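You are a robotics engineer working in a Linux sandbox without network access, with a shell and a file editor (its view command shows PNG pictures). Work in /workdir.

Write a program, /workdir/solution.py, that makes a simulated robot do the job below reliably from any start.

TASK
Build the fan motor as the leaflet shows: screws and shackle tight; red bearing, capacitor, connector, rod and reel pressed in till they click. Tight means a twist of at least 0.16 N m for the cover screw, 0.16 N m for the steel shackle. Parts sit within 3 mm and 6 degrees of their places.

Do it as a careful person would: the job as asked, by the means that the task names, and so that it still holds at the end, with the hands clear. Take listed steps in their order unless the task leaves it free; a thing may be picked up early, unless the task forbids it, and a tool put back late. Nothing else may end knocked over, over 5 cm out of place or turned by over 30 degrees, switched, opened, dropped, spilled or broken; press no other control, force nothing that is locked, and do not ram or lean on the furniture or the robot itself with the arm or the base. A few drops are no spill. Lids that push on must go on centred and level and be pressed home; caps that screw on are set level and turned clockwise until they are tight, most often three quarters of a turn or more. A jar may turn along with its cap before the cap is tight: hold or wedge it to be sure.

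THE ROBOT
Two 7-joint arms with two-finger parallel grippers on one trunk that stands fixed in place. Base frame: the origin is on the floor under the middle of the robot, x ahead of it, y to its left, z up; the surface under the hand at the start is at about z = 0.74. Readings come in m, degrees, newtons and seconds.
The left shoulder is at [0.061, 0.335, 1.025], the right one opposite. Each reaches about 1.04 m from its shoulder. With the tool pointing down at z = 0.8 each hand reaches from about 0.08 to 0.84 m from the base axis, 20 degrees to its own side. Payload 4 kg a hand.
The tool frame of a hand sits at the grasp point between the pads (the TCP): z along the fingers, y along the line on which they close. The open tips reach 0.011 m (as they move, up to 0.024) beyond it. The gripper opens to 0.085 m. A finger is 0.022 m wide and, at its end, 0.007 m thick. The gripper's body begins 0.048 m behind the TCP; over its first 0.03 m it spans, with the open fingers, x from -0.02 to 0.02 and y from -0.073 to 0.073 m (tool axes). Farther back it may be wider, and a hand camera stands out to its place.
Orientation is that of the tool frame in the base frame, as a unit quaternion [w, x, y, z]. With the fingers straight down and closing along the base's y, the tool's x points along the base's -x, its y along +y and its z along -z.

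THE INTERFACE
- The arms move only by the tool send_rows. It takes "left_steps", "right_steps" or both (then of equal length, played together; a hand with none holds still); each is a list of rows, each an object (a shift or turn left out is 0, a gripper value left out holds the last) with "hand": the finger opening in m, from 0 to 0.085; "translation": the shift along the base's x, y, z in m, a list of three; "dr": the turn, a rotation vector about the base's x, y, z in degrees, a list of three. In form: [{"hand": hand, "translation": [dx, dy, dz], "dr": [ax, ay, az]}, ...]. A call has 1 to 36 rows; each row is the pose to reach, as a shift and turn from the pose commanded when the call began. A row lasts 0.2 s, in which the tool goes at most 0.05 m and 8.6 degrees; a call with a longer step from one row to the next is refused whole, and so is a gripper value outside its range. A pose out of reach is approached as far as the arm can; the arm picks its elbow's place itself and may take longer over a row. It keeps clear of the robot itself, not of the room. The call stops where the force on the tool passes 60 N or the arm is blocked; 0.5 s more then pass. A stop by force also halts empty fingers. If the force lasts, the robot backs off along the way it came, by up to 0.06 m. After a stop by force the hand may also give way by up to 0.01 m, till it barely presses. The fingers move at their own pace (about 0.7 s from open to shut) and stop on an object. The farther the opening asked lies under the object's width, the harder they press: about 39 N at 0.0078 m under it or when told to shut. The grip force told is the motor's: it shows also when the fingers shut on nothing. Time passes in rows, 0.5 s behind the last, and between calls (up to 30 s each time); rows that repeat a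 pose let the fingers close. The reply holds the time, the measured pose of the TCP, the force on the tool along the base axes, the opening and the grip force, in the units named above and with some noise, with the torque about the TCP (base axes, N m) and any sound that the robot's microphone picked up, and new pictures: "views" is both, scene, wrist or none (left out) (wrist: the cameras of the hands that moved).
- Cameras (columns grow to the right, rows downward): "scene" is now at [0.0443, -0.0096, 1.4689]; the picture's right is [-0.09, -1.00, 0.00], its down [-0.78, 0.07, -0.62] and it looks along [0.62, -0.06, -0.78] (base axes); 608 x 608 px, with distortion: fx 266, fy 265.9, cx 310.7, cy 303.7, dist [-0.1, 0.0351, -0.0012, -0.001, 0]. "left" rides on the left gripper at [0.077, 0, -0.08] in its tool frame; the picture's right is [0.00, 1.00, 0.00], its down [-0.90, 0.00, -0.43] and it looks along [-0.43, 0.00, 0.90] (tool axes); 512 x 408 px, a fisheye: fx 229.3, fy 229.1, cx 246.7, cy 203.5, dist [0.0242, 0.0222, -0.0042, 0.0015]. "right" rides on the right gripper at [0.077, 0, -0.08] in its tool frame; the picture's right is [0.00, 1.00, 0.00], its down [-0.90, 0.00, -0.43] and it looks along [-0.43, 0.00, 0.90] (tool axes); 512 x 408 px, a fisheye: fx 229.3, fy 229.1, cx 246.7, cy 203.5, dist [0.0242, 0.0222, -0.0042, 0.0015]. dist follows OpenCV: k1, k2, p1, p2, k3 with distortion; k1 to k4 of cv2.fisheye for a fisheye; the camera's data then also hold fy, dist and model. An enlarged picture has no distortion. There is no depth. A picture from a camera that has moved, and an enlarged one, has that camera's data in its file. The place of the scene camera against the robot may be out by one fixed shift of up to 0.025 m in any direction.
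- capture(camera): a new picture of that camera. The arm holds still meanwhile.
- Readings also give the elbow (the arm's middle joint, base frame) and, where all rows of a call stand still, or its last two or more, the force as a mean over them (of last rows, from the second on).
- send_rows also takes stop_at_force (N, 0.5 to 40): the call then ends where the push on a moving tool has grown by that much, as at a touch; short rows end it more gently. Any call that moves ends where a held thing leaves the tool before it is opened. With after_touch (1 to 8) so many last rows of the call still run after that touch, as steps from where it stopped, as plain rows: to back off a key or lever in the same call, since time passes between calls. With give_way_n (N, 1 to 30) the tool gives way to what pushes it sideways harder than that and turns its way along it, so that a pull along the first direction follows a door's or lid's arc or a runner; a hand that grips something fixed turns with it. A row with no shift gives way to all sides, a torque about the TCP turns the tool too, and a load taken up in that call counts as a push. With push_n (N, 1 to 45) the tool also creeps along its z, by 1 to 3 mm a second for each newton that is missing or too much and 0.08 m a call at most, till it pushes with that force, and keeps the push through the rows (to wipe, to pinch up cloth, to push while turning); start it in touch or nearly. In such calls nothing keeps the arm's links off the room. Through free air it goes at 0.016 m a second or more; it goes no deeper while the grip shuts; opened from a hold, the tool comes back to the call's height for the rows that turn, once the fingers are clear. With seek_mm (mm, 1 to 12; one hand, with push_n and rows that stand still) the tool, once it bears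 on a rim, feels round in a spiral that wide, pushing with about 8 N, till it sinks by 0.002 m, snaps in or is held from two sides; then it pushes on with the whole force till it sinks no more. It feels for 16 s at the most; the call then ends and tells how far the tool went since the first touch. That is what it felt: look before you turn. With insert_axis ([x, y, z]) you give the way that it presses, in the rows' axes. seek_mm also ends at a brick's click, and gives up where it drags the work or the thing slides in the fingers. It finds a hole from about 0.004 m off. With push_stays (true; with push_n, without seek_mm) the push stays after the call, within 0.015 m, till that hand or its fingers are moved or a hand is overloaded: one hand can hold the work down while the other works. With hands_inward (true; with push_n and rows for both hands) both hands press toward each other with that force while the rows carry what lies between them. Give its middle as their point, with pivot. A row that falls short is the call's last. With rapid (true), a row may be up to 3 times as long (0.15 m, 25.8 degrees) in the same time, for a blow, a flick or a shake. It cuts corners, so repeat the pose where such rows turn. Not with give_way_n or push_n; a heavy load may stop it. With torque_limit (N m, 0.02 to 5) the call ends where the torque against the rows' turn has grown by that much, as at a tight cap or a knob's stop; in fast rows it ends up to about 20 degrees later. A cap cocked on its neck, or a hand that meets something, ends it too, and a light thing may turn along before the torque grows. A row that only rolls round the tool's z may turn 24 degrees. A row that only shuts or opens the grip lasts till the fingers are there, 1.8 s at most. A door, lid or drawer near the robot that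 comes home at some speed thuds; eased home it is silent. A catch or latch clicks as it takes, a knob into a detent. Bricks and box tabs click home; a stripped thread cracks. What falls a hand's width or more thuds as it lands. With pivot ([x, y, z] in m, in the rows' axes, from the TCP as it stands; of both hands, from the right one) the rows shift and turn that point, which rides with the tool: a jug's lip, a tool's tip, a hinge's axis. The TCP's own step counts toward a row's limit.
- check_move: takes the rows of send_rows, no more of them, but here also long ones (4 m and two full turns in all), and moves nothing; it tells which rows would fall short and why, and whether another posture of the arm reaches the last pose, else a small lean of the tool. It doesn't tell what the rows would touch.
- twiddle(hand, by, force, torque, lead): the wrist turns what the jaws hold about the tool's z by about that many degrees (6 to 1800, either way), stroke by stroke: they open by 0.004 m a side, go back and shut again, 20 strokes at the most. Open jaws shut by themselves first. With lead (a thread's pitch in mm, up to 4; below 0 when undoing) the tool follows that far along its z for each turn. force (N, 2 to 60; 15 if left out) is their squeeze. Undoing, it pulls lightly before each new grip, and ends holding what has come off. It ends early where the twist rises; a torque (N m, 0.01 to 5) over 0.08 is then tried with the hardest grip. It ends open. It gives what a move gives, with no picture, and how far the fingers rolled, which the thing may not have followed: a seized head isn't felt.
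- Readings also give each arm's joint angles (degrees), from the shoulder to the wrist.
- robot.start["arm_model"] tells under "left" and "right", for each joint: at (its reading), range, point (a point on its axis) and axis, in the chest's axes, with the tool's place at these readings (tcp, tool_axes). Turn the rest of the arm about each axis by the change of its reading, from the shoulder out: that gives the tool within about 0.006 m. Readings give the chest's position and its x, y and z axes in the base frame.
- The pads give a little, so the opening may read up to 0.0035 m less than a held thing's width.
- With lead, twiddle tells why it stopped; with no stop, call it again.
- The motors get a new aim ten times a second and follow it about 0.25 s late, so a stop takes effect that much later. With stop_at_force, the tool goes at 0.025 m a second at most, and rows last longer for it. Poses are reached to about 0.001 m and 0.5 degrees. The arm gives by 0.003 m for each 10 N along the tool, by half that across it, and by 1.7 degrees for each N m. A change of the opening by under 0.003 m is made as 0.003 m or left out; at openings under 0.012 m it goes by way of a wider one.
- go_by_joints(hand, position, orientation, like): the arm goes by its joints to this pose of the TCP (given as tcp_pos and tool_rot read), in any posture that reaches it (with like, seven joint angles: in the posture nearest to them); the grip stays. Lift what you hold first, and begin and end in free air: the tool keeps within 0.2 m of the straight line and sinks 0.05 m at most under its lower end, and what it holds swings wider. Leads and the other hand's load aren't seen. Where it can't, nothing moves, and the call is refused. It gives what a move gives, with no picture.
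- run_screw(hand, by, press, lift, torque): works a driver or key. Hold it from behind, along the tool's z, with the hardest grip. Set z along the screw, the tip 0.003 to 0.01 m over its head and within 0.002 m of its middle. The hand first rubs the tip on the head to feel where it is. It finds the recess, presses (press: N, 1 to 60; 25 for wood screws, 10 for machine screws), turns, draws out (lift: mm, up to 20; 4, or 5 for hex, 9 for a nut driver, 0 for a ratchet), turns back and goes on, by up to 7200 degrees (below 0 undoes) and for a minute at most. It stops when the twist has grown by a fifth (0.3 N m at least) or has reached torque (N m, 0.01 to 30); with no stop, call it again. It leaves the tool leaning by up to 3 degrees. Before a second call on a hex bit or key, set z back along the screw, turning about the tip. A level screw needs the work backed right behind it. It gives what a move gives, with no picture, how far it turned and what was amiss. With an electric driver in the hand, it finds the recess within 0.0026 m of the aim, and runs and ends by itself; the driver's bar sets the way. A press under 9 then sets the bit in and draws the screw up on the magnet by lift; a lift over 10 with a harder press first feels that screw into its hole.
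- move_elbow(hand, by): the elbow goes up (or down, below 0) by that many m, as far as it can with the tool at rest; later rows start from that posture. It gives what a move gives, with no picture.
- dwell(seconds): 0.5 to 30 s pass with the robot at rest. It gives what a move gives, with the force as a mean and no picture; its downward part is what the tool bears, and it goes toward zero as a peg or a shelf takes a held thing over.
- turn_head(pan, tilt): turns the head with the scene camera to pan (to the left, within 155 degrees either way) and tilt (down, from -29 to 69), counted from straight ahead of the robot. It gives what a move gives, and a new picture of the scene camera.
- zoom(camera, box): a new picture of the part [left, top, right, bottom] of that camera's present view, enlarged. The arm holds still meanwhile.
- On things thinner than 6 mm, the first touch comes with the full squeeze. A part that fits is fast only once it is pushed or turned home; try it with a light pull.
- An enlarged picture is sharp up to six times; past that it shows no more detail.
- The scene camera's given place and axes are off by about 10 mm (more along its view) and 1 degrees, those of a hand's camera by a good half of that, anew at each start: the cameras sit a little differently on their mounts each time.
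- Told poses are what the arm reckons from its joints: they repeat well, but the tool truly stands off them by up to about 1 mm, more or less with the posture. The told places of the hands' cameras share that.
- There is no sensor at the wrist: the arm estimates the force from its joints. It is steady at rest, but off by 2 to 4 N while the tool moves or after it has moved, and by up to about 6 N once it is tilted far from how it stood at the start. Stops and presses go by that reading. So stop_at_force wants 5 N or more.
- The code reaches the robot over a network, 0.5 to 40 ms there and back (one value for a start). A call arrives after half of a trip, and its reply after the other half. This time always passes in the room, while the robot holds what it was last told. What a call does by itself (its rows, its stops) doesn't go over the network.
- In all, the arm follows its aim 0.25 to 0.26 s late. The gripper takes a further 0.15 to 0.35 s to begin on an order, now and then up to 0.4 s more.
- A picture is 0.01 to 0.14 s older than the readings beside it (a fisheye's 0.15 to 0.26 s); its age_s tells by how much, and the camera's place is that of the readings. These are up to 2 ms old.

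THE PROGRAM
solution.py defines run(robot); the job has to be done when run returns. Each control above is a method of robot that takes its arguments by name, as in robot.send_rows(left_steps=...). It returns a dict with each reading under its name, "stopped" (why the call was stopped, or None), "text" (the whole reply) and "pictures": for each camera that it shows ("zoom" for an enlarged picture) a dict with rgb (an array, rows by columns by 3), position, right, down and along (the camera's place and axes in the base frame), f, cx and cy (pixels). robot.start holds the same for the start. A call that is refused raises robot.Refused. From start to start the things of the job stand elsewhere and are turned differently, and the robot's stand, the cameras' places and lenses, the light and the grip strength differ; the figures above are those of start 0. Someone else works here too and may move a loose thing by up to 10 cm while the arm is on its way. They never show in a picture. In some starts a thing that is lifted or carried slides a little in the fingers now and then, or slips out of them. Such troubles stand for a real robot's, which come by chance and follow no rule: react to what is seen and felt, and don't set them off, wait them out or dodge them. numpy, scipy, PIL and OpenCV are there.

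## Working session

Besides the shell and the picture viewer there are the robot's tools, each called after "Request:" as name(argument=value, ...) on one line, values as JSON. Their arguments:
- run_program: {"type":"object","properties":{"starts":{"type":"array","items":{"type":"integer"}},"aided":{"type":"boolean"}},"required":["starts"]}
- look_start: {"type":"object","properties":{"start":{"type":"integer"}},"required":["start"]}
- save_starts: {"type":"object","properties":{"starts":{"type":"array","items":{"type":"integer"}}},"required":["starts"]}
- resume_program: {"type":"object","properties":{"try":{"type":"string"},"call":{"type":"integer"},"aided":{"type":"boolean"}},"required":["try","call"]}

Start 0 reads:
t: 0.0
left_tcp_pos: [0.5256, 0.1393, 1.0307]
left_tool_rot: [0.0, -0.001, 1.0, 0.0]
left_wrist_force: [0.0, 0.0, 0.0]
left_torque: [0.0, 0.0, 0.0]
left_gripper_width: 0.0853
left_grasp_force: 0.1
left_joint angles: [6.3, 30.2, -27.7, 72.3, 13.7, 80.6, 147.0]
left_elbow: [0.269, 0.313, 1.3899]
right_tcp_pos: [0.4947, -0.3854, 1.033]
right_tool_rot: [0.001, 0.0, 1.0, 0.0]
right_wrist_force: [0.0, 0.0, 0.0]
right_torque: [0.0, 0.0, 0.0]
right_gripper_width: 0.0853
right_grasp_force: 0.0
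right_joint angles: [29.9, 24.3, 55.9, 87.8, -20.4, 78.6, -152.4]
right_elbow: [0.219, -0.2478, 1.4059]
chest position: [-0.0, 0.0, 1.0248]
chest axes: [[1.0, 0.0, 0.0], [0.0, 1.0, 0.0], [0.0, 0.0, 1.0]]
head pan, tilt: [-5.4, 51.3]
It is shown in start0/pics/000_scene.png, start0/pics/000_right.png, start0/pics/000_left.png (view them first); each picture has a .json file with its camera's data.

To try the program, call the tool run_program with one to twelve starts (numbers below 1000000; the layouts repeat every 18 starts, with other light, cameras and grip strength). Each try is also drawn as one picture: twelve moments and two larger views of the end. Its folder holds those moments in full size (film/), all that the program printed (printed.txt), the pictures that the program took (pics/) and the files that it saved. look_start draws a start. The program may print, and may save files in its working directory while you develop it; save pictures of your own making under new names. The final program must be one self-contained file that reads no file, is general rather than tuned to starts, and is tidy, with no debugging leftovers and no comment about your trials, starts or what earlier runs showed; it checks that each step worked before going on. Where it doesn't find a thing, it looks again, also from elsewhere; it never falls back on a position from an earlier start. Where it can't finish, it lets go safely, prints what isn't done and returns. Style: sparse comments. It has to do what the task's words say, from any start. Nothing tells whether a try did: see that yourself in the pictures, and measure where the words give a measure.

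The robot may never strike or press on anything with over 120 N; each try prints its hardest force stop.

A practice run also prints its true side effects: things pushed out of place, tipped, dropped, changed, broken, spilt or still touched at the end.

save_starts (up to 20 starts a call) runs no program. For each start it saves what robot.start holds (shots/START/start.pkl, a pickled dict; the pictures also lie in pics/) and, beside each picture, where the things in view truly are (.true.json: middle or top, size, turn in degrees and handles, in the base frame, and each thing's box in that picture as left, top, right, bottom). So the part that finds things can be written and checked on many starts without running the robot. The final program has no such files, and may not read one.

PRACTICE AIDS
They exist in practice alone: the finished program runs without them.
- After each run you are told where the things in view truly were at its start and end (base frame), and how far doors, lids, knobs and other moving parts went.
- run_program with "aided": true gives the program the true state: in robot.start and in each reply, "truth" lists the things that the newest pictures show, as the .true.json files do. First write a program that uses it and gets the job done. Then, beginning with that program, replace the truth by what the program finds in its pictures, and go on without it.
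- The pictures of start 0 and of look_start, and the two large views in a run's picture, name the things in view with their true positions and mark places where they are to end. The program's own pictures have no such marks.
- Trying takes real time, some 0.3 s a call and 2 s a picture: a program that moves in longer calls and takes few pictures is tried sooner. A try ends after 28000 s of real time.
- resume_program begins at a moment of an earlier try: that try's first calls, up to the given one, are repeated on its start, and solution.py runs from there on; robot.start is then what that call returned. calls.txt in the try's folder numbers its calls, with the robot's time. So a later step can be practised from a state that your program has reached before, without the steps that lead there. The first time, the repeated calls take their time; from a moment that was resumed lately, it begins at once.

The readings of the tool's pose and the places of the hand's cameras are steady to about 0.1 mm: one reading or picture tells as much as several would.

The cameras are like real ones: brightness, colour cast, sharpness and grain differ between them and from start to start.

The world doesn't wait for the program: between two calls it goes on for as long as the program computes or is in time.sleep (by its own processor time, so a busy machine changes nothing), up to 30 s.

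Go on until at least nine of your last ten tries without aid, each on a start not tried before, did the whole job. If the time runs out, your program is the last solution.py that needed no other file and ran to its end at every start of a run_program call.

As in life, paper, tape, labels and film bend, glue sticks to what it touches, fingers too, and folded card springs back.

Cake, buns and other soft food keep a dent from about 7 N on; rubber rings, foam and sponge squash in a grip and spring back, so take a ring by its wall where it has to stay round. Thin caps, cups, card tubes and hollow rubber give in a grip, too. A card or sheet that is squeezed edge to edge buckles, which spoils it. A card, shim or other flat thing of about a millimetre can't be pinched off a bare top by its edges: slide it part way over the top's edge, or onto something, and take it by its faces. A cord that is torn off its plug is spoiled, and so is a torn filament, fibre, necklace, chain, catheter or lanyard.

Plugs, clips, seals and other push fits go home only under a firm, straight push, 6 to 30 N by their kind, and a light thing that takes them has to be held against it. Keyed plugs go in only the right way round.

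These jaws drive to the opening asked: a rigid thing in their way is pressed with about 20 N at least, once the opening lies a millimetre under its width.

```bash
cd /workdir; ls -laR . | head -50; cat start0/pics/*.json
```

```text
.:
total 16
drwxr-xr-x  4 agent agent 4096 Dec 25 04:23 .
drwxr-xr-x 22 root  root  4096 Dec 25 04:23 ..
drwxr-xr-x  2 agent agent 4096 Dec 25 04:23 pics
drwxr-xr-x  3 agent agent 4096 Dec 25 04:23 start0

./pics:
total 8
drwxr-xr-x 2 agent agent 4096 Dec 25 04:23 .
drwxr-xr-x 4 agent agent 4096 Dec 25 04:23 ..

./start0:
total 12
drwxr-xr-x 3 agent agent 4096 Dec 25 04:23 .
drwxr-xr-x 4 agent agent 4096 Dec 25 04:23 ..
drwxr-xr-x 2 agent agent 4096 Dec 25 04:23 pics

./start0/pics:
total 1188
drwxr-xr-x 2 agent agent   4096 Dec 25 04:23 .
drwxr-xr-x 3 agent agent   4096 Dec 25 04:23 ..
-rw-r--r-- 1 agent agent    272 Jan  1  1970 000_left.json
-rw-r--r-- 1 agent agent 338109 Jan  1  1970 000_left.png
-rw-r--r-- 1 agent agent    273 Jan  1  1970 000_right.json
-rw-r--r-- 1 agent agent 318938 Jan  1  1970 000_right.png
-rw-r--r-- 1 agent agent    275 Jan  1  1970 000_scene.json
-rw-r--r-- 1 agent agent 532723 Jan  1  1970 000_scene.png
{"position": [0.4496, 0.1387, 1.1109], "right": [-0.0016, 1.0, -0.0002], "down": [0.9029, 0.0015, 0.4298], "along": [0.4298, 0.0005, -0.9029], "f": 229.3, "cx": 246.7, "cy": 203.5, "fy": 229.1, "dist": [0.0242, 0.0222, -0.0042, 0.0015], "model": "fisheye", "age_s": 0.254}{"position": [0.4183, -0.3854, 1.1131], "right": [-0.0009, 1.0, -0.001], "down": [0.9029, 0.0012, 0.4299], "along": [0.4299, -0.0005, -0.9029], "f": 229.3, "cx": 246.7, "cy": 203.5, "fy": 229.1, "dist": [0.0242, 0.0222, -0.0042, 0.0015], "model": "fisheye", "age_s": 0.191}{"position": [0.0443, -0.0096, 1.4689], "right": [-0.0946, -0.9955, 0.0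], "down": [-0.7771, 0.0738, -0.625], "along": [0.6222, -0.0591, -0.7806], "f": 266.0, "cx": 310.7, "cy": 303.7, "fy": 265.9, "dist": [-0.1, 0.0351, -0.0012, -0.001, 0], "model": "radial", "age_s": 0.033}
```

View /workdir/start0/pics/000_scene.png

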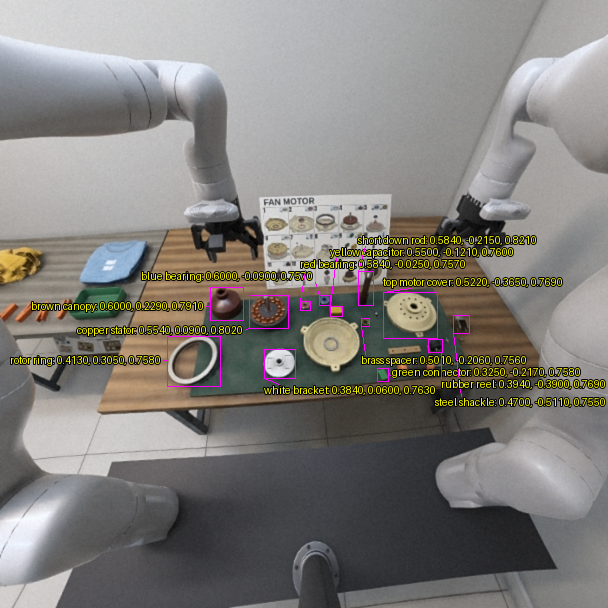

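View /workdir/start0/pics/000_right.png

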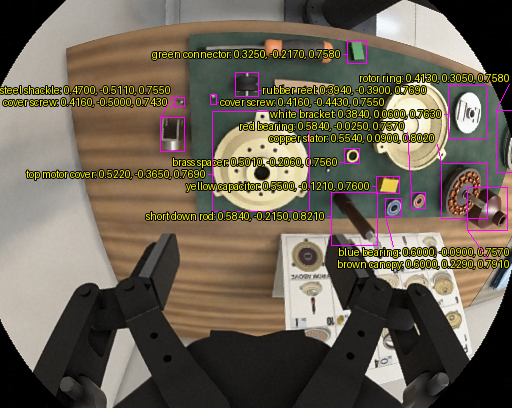

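View /workdir/start0/pics/000_left.png

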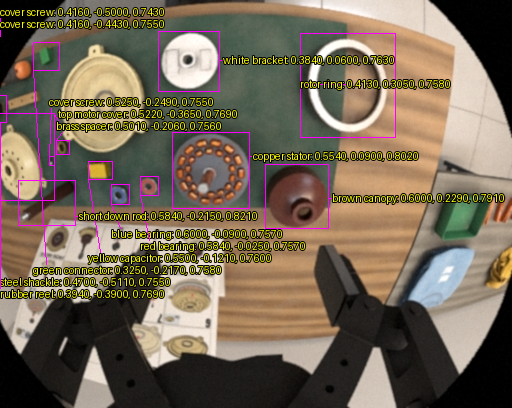

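Request:
save_starts(starts=[0,1,2,3,4,5,6,7,8,9,10,11,12,13,14,15,16,17])

```text
shots/0: start.pkl, pics/000_scene.true.json, pics/000_right.true.json, pics/000_left.true.json
shots/1: start.pkl, pics/000_scene.true.json, pics/000_right.true.json, pics/000_left.true.json
shots/2: start.pkl, pics/000_scene.true.json, pics/000_right.true.json, pics/000_left.true.json
shots/3: start.pkl, pics/000_scene.true.json, pics/000_right.true.json, pics/000_left.true.json
shots/4: start.pkl, pics/000_scene.true.json, pics/000_right.true.json, pics/000_left.true.json
shots/5: start.pkl, pics/000_scene.true.json, pics/000_right.true.json, pics/000_left.true.json
shots/6: start.pkl, pics/000_scene.true.json, pics/000_right.true.json, pics/000_left.true.json
shots/7: start.pkl, pics/000_scene.true.json, pics/000_right.true.json, pics/000_left.true.json
shots/8: start.pkl, pics/000_scene.true.json, pics/000_right.true.json, pics/000_left.true.json
shots/9: start.pkl, pics/000_scene.true.json, pics/000_right.true.json, pics/000_left.true.json
shots/10: start.pkl, pics/000_scene.true.json, pics/000_right.true.json, pics/000_left.true.json
shots/11: start.pkl, pics/000_scene.true.json, pics/000_right.true.json, pics/000_left.true.json
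shots/12: start.pkl, pics/000_scene.true.json, pics/000_right.true.json, pics/000_left.true.json
shots/13: start.pkl, pics/000_scene.true.json, pics/000_right.true.json, pics/000_left.true.json
shots/14: start.pkl, pics/000_scene.true.json, pics/000_right.true.json, pics/000_left.true.json
shots/15: start.pkl, pics/000_scene.true.json, pics/000_right.true.json, pics/000_left.true.json
shots/16: start.pkl, pics/000_scene.true.json, pics/000_right.true.json, pics/000_left.true.json
shots/17: start.pkl, pics/000_scene.true.json, pics/000_right.true.json, pics/000_left.true.json
```

```bash
cd /workdir; cat > solution.py <<'E'
import numpy as np
from PIL import Image
def run(robot):
    print({k:v for k,v in robot.start.items() if k not in('pictures',)})
    r=robot.zoom(camera='scene',box=[255,185,400,300])
    print(r['text'])
    print({k:v for k,v in r['pictures']['zoom'].items() if k!='rgb'}, r['pictures']['zoom']['rgb'].shape)
    r=robot.zoom(camera='scene',box=[255,185,330,260])
    r=robot.zoom(camera='scene',box=[320,185,395,260])
    r=robot.zoom(camera='scene',box=[255,230,330,305])
    r=robot.zoom(camera='scene',box=[320,230,395,305])
    r=robot.zoom(camera='scene',box=[160,260,330,400])
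    r=robot.zoom(camera='scene',box=[310,260,480,400])
E
nproc; free -g; python3 -c "import cv2,scipy,numpy;print(cv2.__version__,scipy.__version__,numpy.__version__)"; pip list 2>/dev/null
```

```text
2
               total        used        free      shared  buff/cache   available
Mem:               3           0           3           0           0           3
Swap:              0           0           0
4.12.0 1.16.1 2.3.5
```

Request:
run_program(starts=[0], aided=true)

```text
start 0: the program ran to its end; ended at 0 s after 7 calls; force stops 0; side effects: none; picture: runs/002_start0/film.png
truly, at the start (base frame, m): rotor ring middle [0.413, 0.305, 0.758], turned 176.0 degrees; copper stator middle [0.554, 0.09, 0.802], turned -90.0 degrees; brass spacer middle [0.501, -0.206, 0.756], turned -141.0 degrees; blue bearing middle [0.6, -0.09, 0.757], turned 28.0 degrees; top motor cover middle [0.522, -0.365, 0.769], turned -90.0 degrees; white bracket middle [0.384, 0.06, 0.763], turned -90.0 degrees; brown canopy middle [0.6, 0.229, 0.791], turned 13.0 degrees; red bearing middle [0.584, -0.025, 0.757], turned -90.0 degrees; cover screw middle [0.525, -0.249, 0.755], turned -123.0 degrees; cover screw middle [0.416, -0.443, 0.755], turned -64.0 degrees; cover screw middle [0.416, -0.5, 0.743], turned 8.0 degrees; yellow capacitor middle [0.55, -0.121, 0.76], turned 25.0 degrees; green connector middle [0.325, -0.217, 0.758], turned 89.0 degrees; short down rod middle [0.584, -0.215, 0.821], turned -90.0 degrees; steel shackle middle [0.47, -0.511, 0.755], turned 175.0 degrees; rubber reel middle [0.394, -0.39, 0.769], turned -90.0 degrees
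truly, at the end (base frame, m): rotor ring middle [0.413, 0.305, 0.758], turned 176.0 degrees; copper stator middle [0.554, 0.09, 0.802], turned -90.0 degrees; brass spacer middle [0.501, -0.206, 0.756], turned -141.0 degrees; blue bearing middle [0.6, -0.09, 0.757], turned 28.0 degrees; top motor cover middle [0.522, -0.365, 0.769], turned -90.0 degrees; white bracket middle [0.384, 0.06, 0.763], turned -90.0 degrees; brown canopy middle [0.6, 0.229, 0.791], turned 13.0 degrees; red bearing middle [0.584, -0.025, 0.757], turned -90.0 degrees; cover screw middle [0.525, -0.249, 0.755], turned -123.0 degrees; cover screw middle [0.416, -0.443, 0.755], turned -64.0 degrees; cover screw middle [0.416, -0.5, 0.743], turned 8.0 degrees; yellow capacitor middle [0.55, -0.121, 0.76], turned 25.0 degrees; green connector middle [0.325, -0.217, 0.758], turned 89.0 degrees; short down rod middle [0.584, -0.215, 0.821], turned -90.0 degrees; steel shackle middle [0.47, -0.511, 0.755], turned 175.0 degrees; rubber reel middle [0.394, -0.39, 0.769], turned -90.0 degrees
5, -0.121, 0.76], 'size': [0.017, 0.036, 0.026], 'yaw': 25.0, 'tilt': 90, 'foot_top_z': [0.752, 0.769]}, {'name': 'green connector', 'centre': [0.325, -0.217, 0.758], 'size': [0.013, 0.028, 0.018], 'yaw': 89.0, 'tilt': 90, 'foot_top_z': [0.752, 0.765]}, {'name': 'short down rod', 'centre': [0.584, -0.215, 0.821], 'size': [0.027, 0.027, 0.139], 'yaw': -90.0, 'tilt': 0, 'foot_top_z': [0.752, 0.891]}, {'name': 'steel shackle', 'centre': [0.47, -0.511, 0.755], 'size': [0.03, 0.029, 0.05], 'yaw': 175.0, 'tilt': 90, 'foot_top_z': [0.74, 0.77]}, {'name': 'rubber reel', 'centre': [0.394, -0.39, 0.769], 'size': [0.033, 0.036, 0.033], 'yaw': -90.0, 'tilt': 0, 'foot_top_z': [0.752, 0.785]}], 'arm_model': {'left': {'at': [6.26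, 30.22, -27.68, 72.32, 13.74, 80.63, 147.04], 'range': [[-175.0, 175.0], [-126.0, 126.0], [-175.0, 175.0], [2.0, 145.0], [-175.0, 175.0], [-117.0, 117.0], [-175.0, 175.0]], 'point': [[0.06, 0.33, -0.1284], [0.0606, 0.3353, 0.0], [0.1665, 0.3301, 0.1818], [0.2686, 0.3133, 0.3651], [0.4382, 0.1962, 0.3327], [0.5258, 0.1393, 0.3155], [0.5258, 0.1392, 0.1481]], 'axis': [[0.0, 0.0, -1.0], [0.109, 0.994, 0.0], [0.5003, -0.0549, 0.8641], [0.4955, 0.8366, -0.2338], [0.8284, -0.5361, -0.1623], [0.5433, 0.8395, 0.0006], [0.0007, 0.0002, -1.0]], 'slides': [False, False, False, False, False, False, False], 'tcp': [0.5259, 0.1392, 0.006], 'tool_axes': [[-1.0, -0.0009, -0.0007], [-0.0009, 1.0, 0.0002], [0.0007, 0.0002, -1.0]]}, 'right': {'at': [29.93, 24.34, 55.87, 87.78, -20.36, 78.64, -152.4], 'range': [[-175.0, 175.0], [-126.0, 126.0], [-175.0, 175.0], [2.0, 145.0], [-175.0, 175.0], [-117.0, 117.0], [-175.0, 175.0]], 'point': [[0.06, -0.33, -0.1284], [0.0627, -0.3347, 0.0], [0.141, -0.2969, 0.1917], [0.2185, -0.2482, 0.3812], [0.4021, -0.3373, 0.3382], [0.4942, -0.3853, 0.3175], [0.4945, -0.3852, 0.15]], 'axis': [[0.0, 0.0, 1.0], [-0.4989, 0.8667, 0.0], [-0.3572, -0.2056, -0.9111], [0.3737, 0.8625, -0.3412], [-0.8692, 0.4541, 0.1957], [0.463, 0.8864, 0.0], [-0.0011, 0.0006, 1.0]], 'slides': [False, False, False, False, False, False, False], 'tcp': [0.4947, -0.3853, 0.008], 'tool_axes': [[-1.0, -0.0004, -0.0011], [-0.0004, 1.0, -0.0006], [0.0011, -0.0006, -1.0]]}}}
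4.08 times; it has an f, cx and cy of its own
{'position': array([ 0.0443, -0.0096,  1.4689]), 'right': array([-0.0946, -0.9955,  0.    ]), 'down': array([-0.7771,  0.0738, -0.625 ]), 'along': array([ 0.6222, -0.0591, -0.7806]), 'f': 1086.0, 'cx': 232.1, 'cy': 560.9, 'age_s': 0.03} (608, 608, 3)
```

```bash
cd /workdir; ls -R runs | head -50; head -c 2500 runs/002_start0/printed.txt; echo; cat shots/0/pics/000_scene.true.json
```

```text
runs:
002_start0

runs/002_start0:
calls.txt
film
film.png
pics
printed.txt
solution.py

runs/002_start0/film:
00_0s.png
01_0s.png
02_0s.png
03_0s.png
04_0s.png
05_0s.png
06_0s.png
07_0s.png
08_0s.png
09_0s.png
10_0s.png
11_0s.png

runs/002_start0/pics:
000_left.json
000_left.png
000_right.json
000_right.png
000_scene.json
000_scene.png
001_zoom.json
001_zoom.png
002_zoom.json
002_zoom.png
003_zoom.json
003_zoom.png
004_zoom.json
004_zoom.png
005_zoom.json
005_zoom.png
006_zoom.json
006_zoom.png
007_zoom.json
007_zoom.png
{'stopped': None, 'text': 't: 0.0\nleft_tcp_pos: [0.5256, 0.1393, 1.0307]\nleft_tool_rot: [0.0, -0.001, 1.0, 0.0]\nleft_wrist_force: [0.0, 0.0, 0.0]\nleft_torque: [0.0, 0.0, 0.0]\nleft_gripper_width: 0.0853\nleft_grasp_force: 0.1\nleft_joint angles: [6.3, 30.2, -27.7, 72.3, 13.7, 80.6, 147.0]\nleft_elbow: [0.269, 0.313, 1.3899]\nright_tcp_pos: [0.4947, -0.3854, 1.033]\nright_tool_rot: [0.001, 0.0, 1.0, 0.0]\nright_wrist_force: [0.0, 0.0, 0.0]\nright_torque: [0.0, 0.0, 0.0]\nright_gripper_width: 0.0853\nright_grasp_force: 0.0\nright_joint angles: [29.9, 24.3, 55.9, 87.8, -20.4, 78.6, -152.4]\nright_elbow: [0.219, -0.2478, 1.4059]\nchest position: [-0.0, 0.0, 1.0248]\nchest axes: [[1.0, 0.0, 0.0], [0.0, 1.0, 0.0], [0.0, 0.0, 1.0]]\nhead pan, tilt: [-5.4, 51.3]', 't': 0.0, 'left_tcp_pos': [0.5256, 0.1393, 1.0307], 'left_tool_rot':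 [0.0, -0.001, 1.0, 0.0], 'left_wrist_force': [0.0, 0.0, 0.0], 'left_torque': [0.0, 0.0, 0.0], 'left_gripper_width': 0.0853, 'left_grasp_force': 0.1, 'left_joint angles': [6.3, 30.2, -27.7, 72.3, 13.7, 80.6, 147.0], 'left_elbow': [0.269, 0.313, 1.3899], 'right_tcp_pos': [0.4947, -0.3854, 1.033], 'right_tool_rot': [0.001, 0.0, 1.0, 0.0], 'right_wrist_force': [0.0, 0.0, 0.0], 'right_torque': [0.0, 0.0, 0.0], 'right_gripper_width': 0.0853, 'right_grasp_force': 0.0, 'right_joint angles': [29.9, 24.3, 55.9, 87.8, -20.4, 78.6, -152.4], 'right_elbow': [0.219, -0.2478, 1.4059], 'chest position': [-0.0, 0.0, 1.0248], 'chest axes': [[1.0, 0.0, 0.0], [0.0, 1.0, 0.0], [0.0, 0.0, 1.0]], 'head pan, tilt': [-5.4, 51.3], 'truth': [{'name': 'rotor ring', 'centre': [0.413, 0.305, 0.758], 'size': [0.148, 0.148, 0.014], 'yaw': 176.0, 'tilt': 9, 'foot_top_z': [0.739, 0.778]}, {'name': 'copper stator', 'centre': [0.554, 0.09, 0.802], 'size': [0.119, 0.119, 0.094], 'yaw': -90.0, 'tilt': 0, 'foot_top_z': [0.754, 0.849]}, {'name': 'brass spacer', 'centre': [0.501, -0.206, 0.756], 'size': [0.023, 0.022, 0.008], 'yaw': -141.0, 'tilt': 0, 'foot_top_z': [0.752, 0.76]}, {'name': 'blue bearing', 'centre': [0.6, -0.09, 0.757], 'size': [0.035, 0.035, 0.011], 'yaw': 28.0, 'tilt': 0, 'foot_top_z': [0.752, 0.763]}, {'name': 'top motor cover', 'centre': [0.522, -0.365, 0.769], 'size': [0.172, 0.173, 0.035], 'yaw': -90.0, 'tilt': 0, 'foot_top_z': [0.752, 0.787]}, {'name': 'white bracket', 'centre': [0.384, 0.06, 0.763], 'size': [0.084, 0.084, 0.019], 'yaw': -90.0, 'tilt': 0, 'foot_top_z': [0.754, 0.773]}, {'name': 'brown canopy', 'centre': [0.6, 0.229, 0.791], 'size': [0
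{"time_s": 0.0, "things": [{"name": "rotor ring", "centre": [0.413, 0.305, 0.758], "size": [0.148, 0.148, 0.014], "yaw": 176.0, "tilt": 9, "foot_top_z": [0.739, 0.778], "box": [167, 336, 220, 386]}, {"name": "copper stator", "centre": [0.554, 0.09, 0.802], "size": [0.119, 0.119, 0.094], "yaw": -90.0, "tilt": 0, "foot_top_z": [0.754, 0.849], "box": [249, 295, 288, 328]}, {"name": "brass spacer", "centre": [0.501, -0.206, 0.756], "size": [0.023, 0.022, 0.008], "yaw": -141.0, "tilt": 0, "foot_top_z": [0.752, 0.76], "box": [361, 318, 369, 326]}, {"name": "blue bearing", "centre": [0.6, -0.09, 0.757], "size": [0.035, 0.035, 0.011], "yaw": 28.0, "tilt": 0, "foot_top_z": [0.752, 0.763], "box": [319, 295, 330, 305]}, {"name": "top motor cover", "centre": [0.522, -0.365, 0.769], "size": [0.172, 0.173, 0.035], "yaw": -90.0, "tilt": 0, "foot_top_z": [0.752, 0.787], "box": [383, 292, 437, 338]}, {"name": "white bracket", "centre": [0.384, 0.06, 0.763], "size": [0.084, 0.084, 0.019], "yaw": -90.0, "tilt": 0, "foot_top_z": [0.754, 0.773], "box": [264, 349, 295, 378]}, {"name": "brown canopy", "centre": [0.6, 0.229, 0.791], "size": [0.102, 0.102, 0.078], "yaw": 13.0, "tilt": 0, "foot_top_z": [0.752, 0.83], "box": [210, 287, 243, 320]}, {"name": "red bearing", "centre": [0.584, -0.025, 0.757], "size": [0.032, 0.032, 0.01], "yaw": -90.0, "tilt": 0, "foot_top_z": [0.752, 0.762], "box": [300, 301, 310, 310]}, {"name": "cover screw", "centre": [0.525, -0.249, 0.755], "size": [0.009, 0.009, 0.016], "yaw": -123.0, "tilt": 78, "foot_top_z": [0.748, 0.763]}, {"name": "cover screw", "centre": [0.416, -0.443, 0.755], "size": [0.009, 0.009, 0.016], "yaw": -64.0, "tilt": 78, "foot_top_z": [0.748, 0.763]}, {"name": "cover screw", "centre": [0.416, -0.5, 0.743], "size": [0.009, 0.009, 0.016], "yaw":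 8.0, "tilt": 78, "foot_top_z": [0.736, 0.751]}, {"name": "yellow capacitor", "centre": [0.55, -0.121, 0.76], "size": [0.017, 0.036, 0.026], "yaw": 25.0, "tilt": 90, "foot_top_z": [0.752, 0.769], "box": [330, 306, 342, 316]}, {"name": "green connector", "centre": [0.325, -0.217, 0.758], "size": [0.013, 0.028, 0.018], "yaw": 89.0, "tilt": 90, "foot_top_z": [0.752, 0.765], "box": [377, 368, 388, 381]}, {"name": "short down rod", "centre": [0.584, -0.215, 0.821], "size": [0.027, 0.027, 0.139], "yaw": -90.0, "tilt": 0, "foot_top_z": [0.752, 0.891], "box": [358, 271, 373, 305]}, {"name": "steel shackle", "centre": [0.47, -0.511, 0.755], "size": [0.03, 0.029, 0.05], "yaw": 175.0, "tilt": 90, "foot_top_z": [0.74, 0.77], "box": [453, 315, 469, 333]}, {"name": "rubber reel", "centre": [0.394, -0.39, 0.769], "size": [0.033, 0.036, 0.033], "yaw": -90.0, "tilt": 0, "foot_top_z": [0.752, 0.785], "box": [428, 339, 442, 352]}]}
```

View /workdir/runs/002_start0/pics/001_zoom.png

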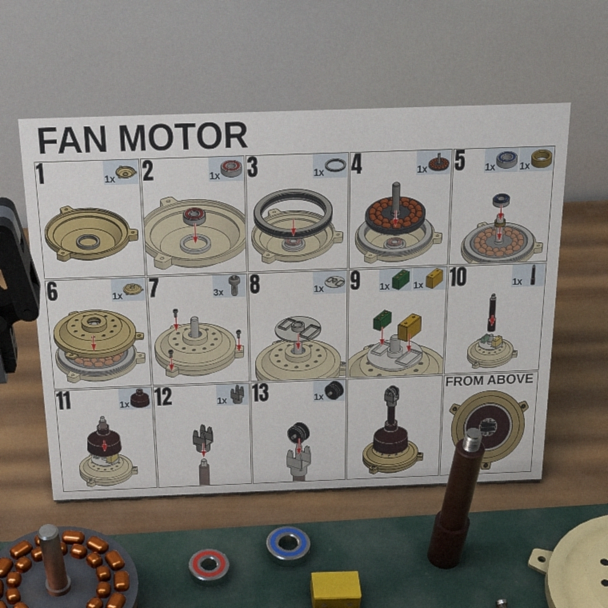

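View /workdir/runs/002_start0/film.png

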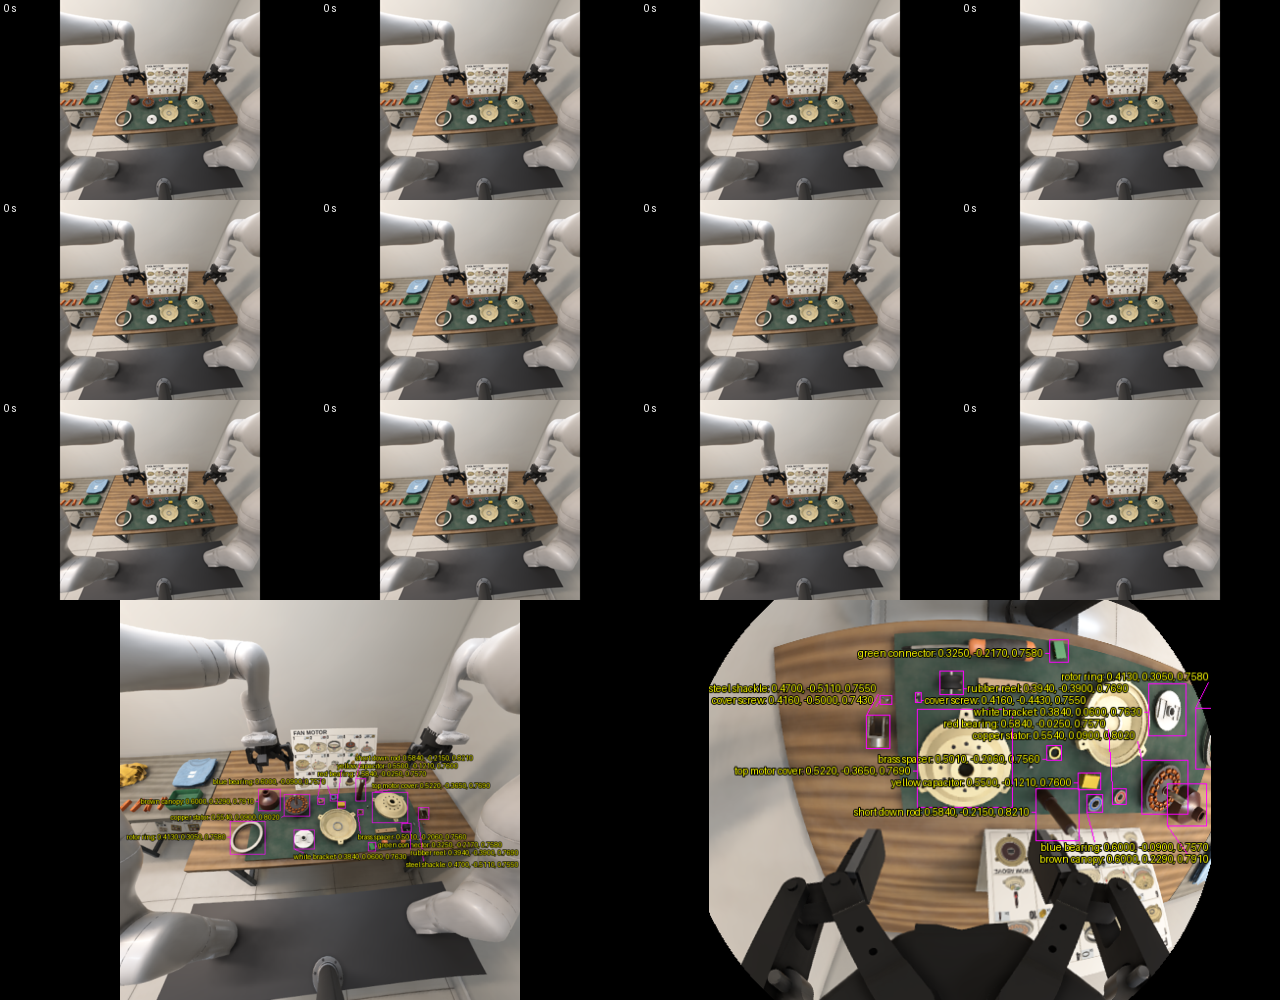

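View /workdir/runs/002_start0/pics/006_zoom.png

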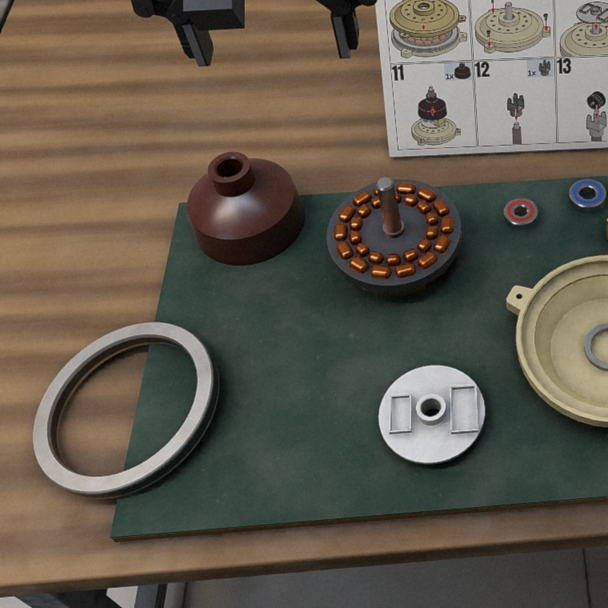

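View /workdir/runs/002_start0/pics/007_zoom.png

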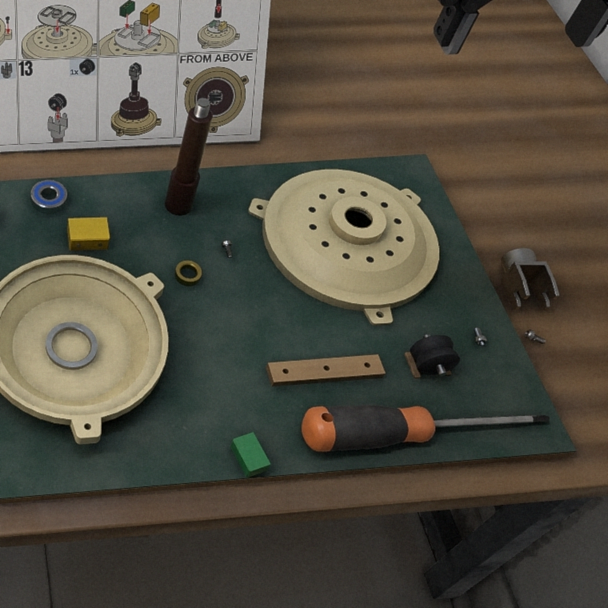

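View /workdir/runs/002_start0/pics/002_zoom.png

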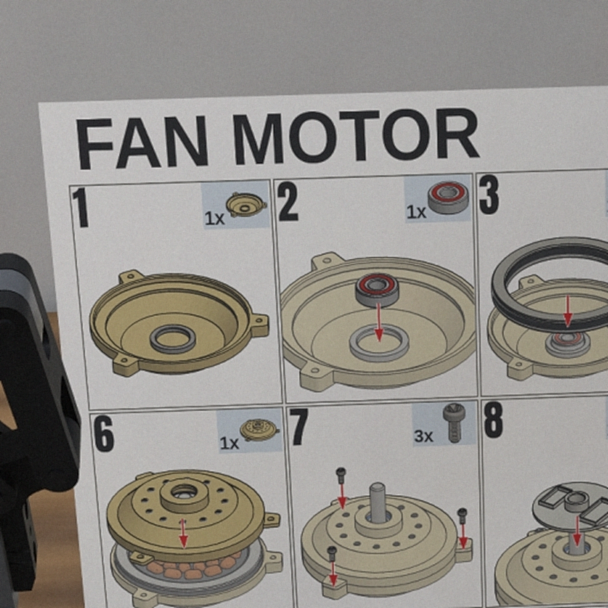

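View /workdir/runs/002_start0/pics/003_zoom.png

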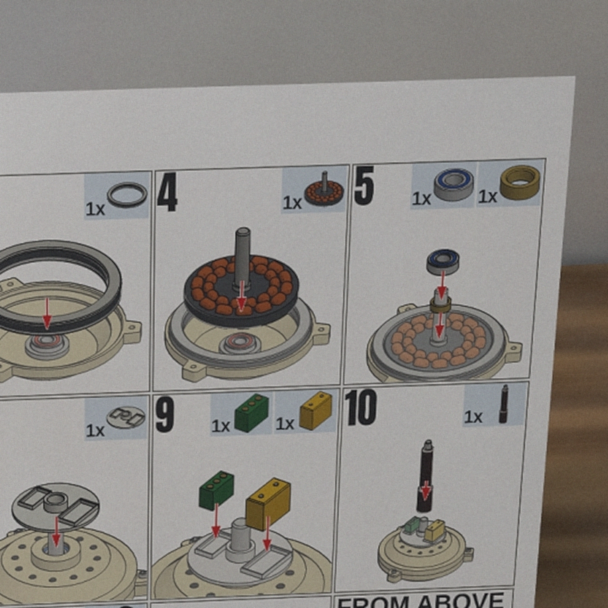

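```bash
cd /workdir; cat > /tmp/a.py <<'E'
import pickle, json, numpy as np
from PIL import Image
ims=[]
for s in range(18):
    d=pickle.load(open(f'shots/{s}/start.pkl','rb'))
    im=d['pictures']['scene']['rgb']
    ims.append(np.array(Image.fromarray(im[170:420,130:500]).resize((555,375),Image.LANCZOS)))
    print(s,d['left_tcp_pos'],d['right_tcp_pos'],d['head pan, tilt'],d['chest position'],np.round(d['pictures']['scene']['position'],3), d['pictures']['scene']['f'], d['pictures']['left']['f'])
for k in range(2):
    Image.fromarray(np.vstack([np.hstack(ims[k*9+i*3:k*9+i*3+3]) for i in range(3)])).save(f'/tmp/m{k}.png')
E
python3 /tmp/a.py
```

```text
0 [0.5256, 0.1393, 1.0307] [0.4947, -0.3854, 1.033] [-5.4, 51.3] [-0.0, 0.0, 1.0248] [ 0.044 -0.01   1.469] 266.0 229.3
1 [0.4935, 0.3103, 1.0825] [0.4486, -0.1047, 1.0847] [13.9, 60.7] [-0.0, 0.0, 1.0246] [0.027 0.02  1.454] 349.7 229.3
2 [0.4598, 0.2888, 1.0558] [0.5123, -0.1807, 1.0372] [12.4, 64.0] [0.0001, 0.0001, 1.0247] [0.022 0.017 1.449] 302.4 229.3
3 [0.4466, 0.1111, 1.0921] [0.4746, -0.3722, 1.0787] [-5.1, 52.6] [0.0001, 0.0, 1.0247] [ 0.043 -0.009  1.467] 314.9 229.3
4 [0.4516, 0.0849, 1.0799] [0.4662, -0.429, 1.0216] [-9.5, 65.4] [-0.0001, -0.0001, 1.0247] [ 0.02  -0.013  1.447] 282.5 229.3
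5 [0.4248, 0.1745, 1.061] [0.5145, -0.174, 1.0295] [3.6, 55.2] [0.0001, -0.0001, 1.0249] [0.038 0.006 1.462] 248.1 229.3
6 [0.4509, 0.0886, 1.0926] [0.456, -0.2953, 1.1003] [-7.5, 49.5] [-0.0001, -0.0001, 1.0246] [ 0.047 -0.014  1.472] 253.1 229.3
7 [0.4367, 0.1456, 1.0592] [0.4096, -0.2092, 1.0951] [2.9, 57.7] [-0.0, -0.0, 1.0248] [0.034 0.005 1.458] 258.8 229.3
8 [0.4443, 0.1176, 1.0609] [0.4605, -0.2888, 1.0923] [-2.7, 54.5] [0.0, -0.0001, 1.0249] [ 0.04  -0.004  1.463] 344.0 229.3
9 [0.428, 0.1659, 1.0706] [0.4862, -0.2434, 1.0533] [4.9, 47.0] [0.0, -0.0, 1.0247] [0.051 0.009 1.477] 289.4 229.3
10 [0.514, 0.3591, 1.0477] [0.4416, -0.1263, 1.0903] [8.8, 54.2] [0.0, 0.0, 1.0249] [0.039 0.015 1.464] 269.7 229.3
11 [0.4308, 0.1597, 1.0961] [0.4293, -0.1647, 1.0585] [0.7, 52.7] [0.0, -0.0001, 1.0249] [4.300e-02 1.000e-03 1.466e+00] 259.7 229.3
12 [0.4107, 0.2072, 1.0923] [0.4254, -0.1747, 1.0921] [2.3, 62.8] [0.0001, -0.0, 1.0248] [0.026 0.003 1.451] 349.1 229.3
13 [0.4115, 0.2048, 1.0976] [0.4492, -0.099, 1.0948] [10.4, 54.9] [0.0001, -0.0, 1.0249] [0.038 0.017 1.463] 307.6 229.3
14 [0.4174, 0.1937, 1.0881] [0.4437, -0.1226, 1.0848] [5.3, 51.9] [-0.0001, 0.0, 1.0249] [0.044 0.009 1.468] 349.7 229.3
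15 [0.4768, 0.3525, 1.0817] [0.4551, -0.0676, 1.0857] [12.8, 44.3] [0.0, 0.0001, 1.0248] [0.052 0.025 1.482] 250.8 229.3
16 [0.4458, 0.1123, 1.0981] [0.4858, -0.2446, 1.0321] [2.7, 56.5] [-0.0002, -0.0001, 1.0247] [0.037 0.004 1.46 ] 281.8 229.3
17 [0.4411, 0.1308, 1.0714] [0.4933, -0.2301, 0.9974] [-5.3, 49.9] [0.0, -0.0002, 1.0248] [ 0.046 -0.01   1.472] 267.4 229.3
```

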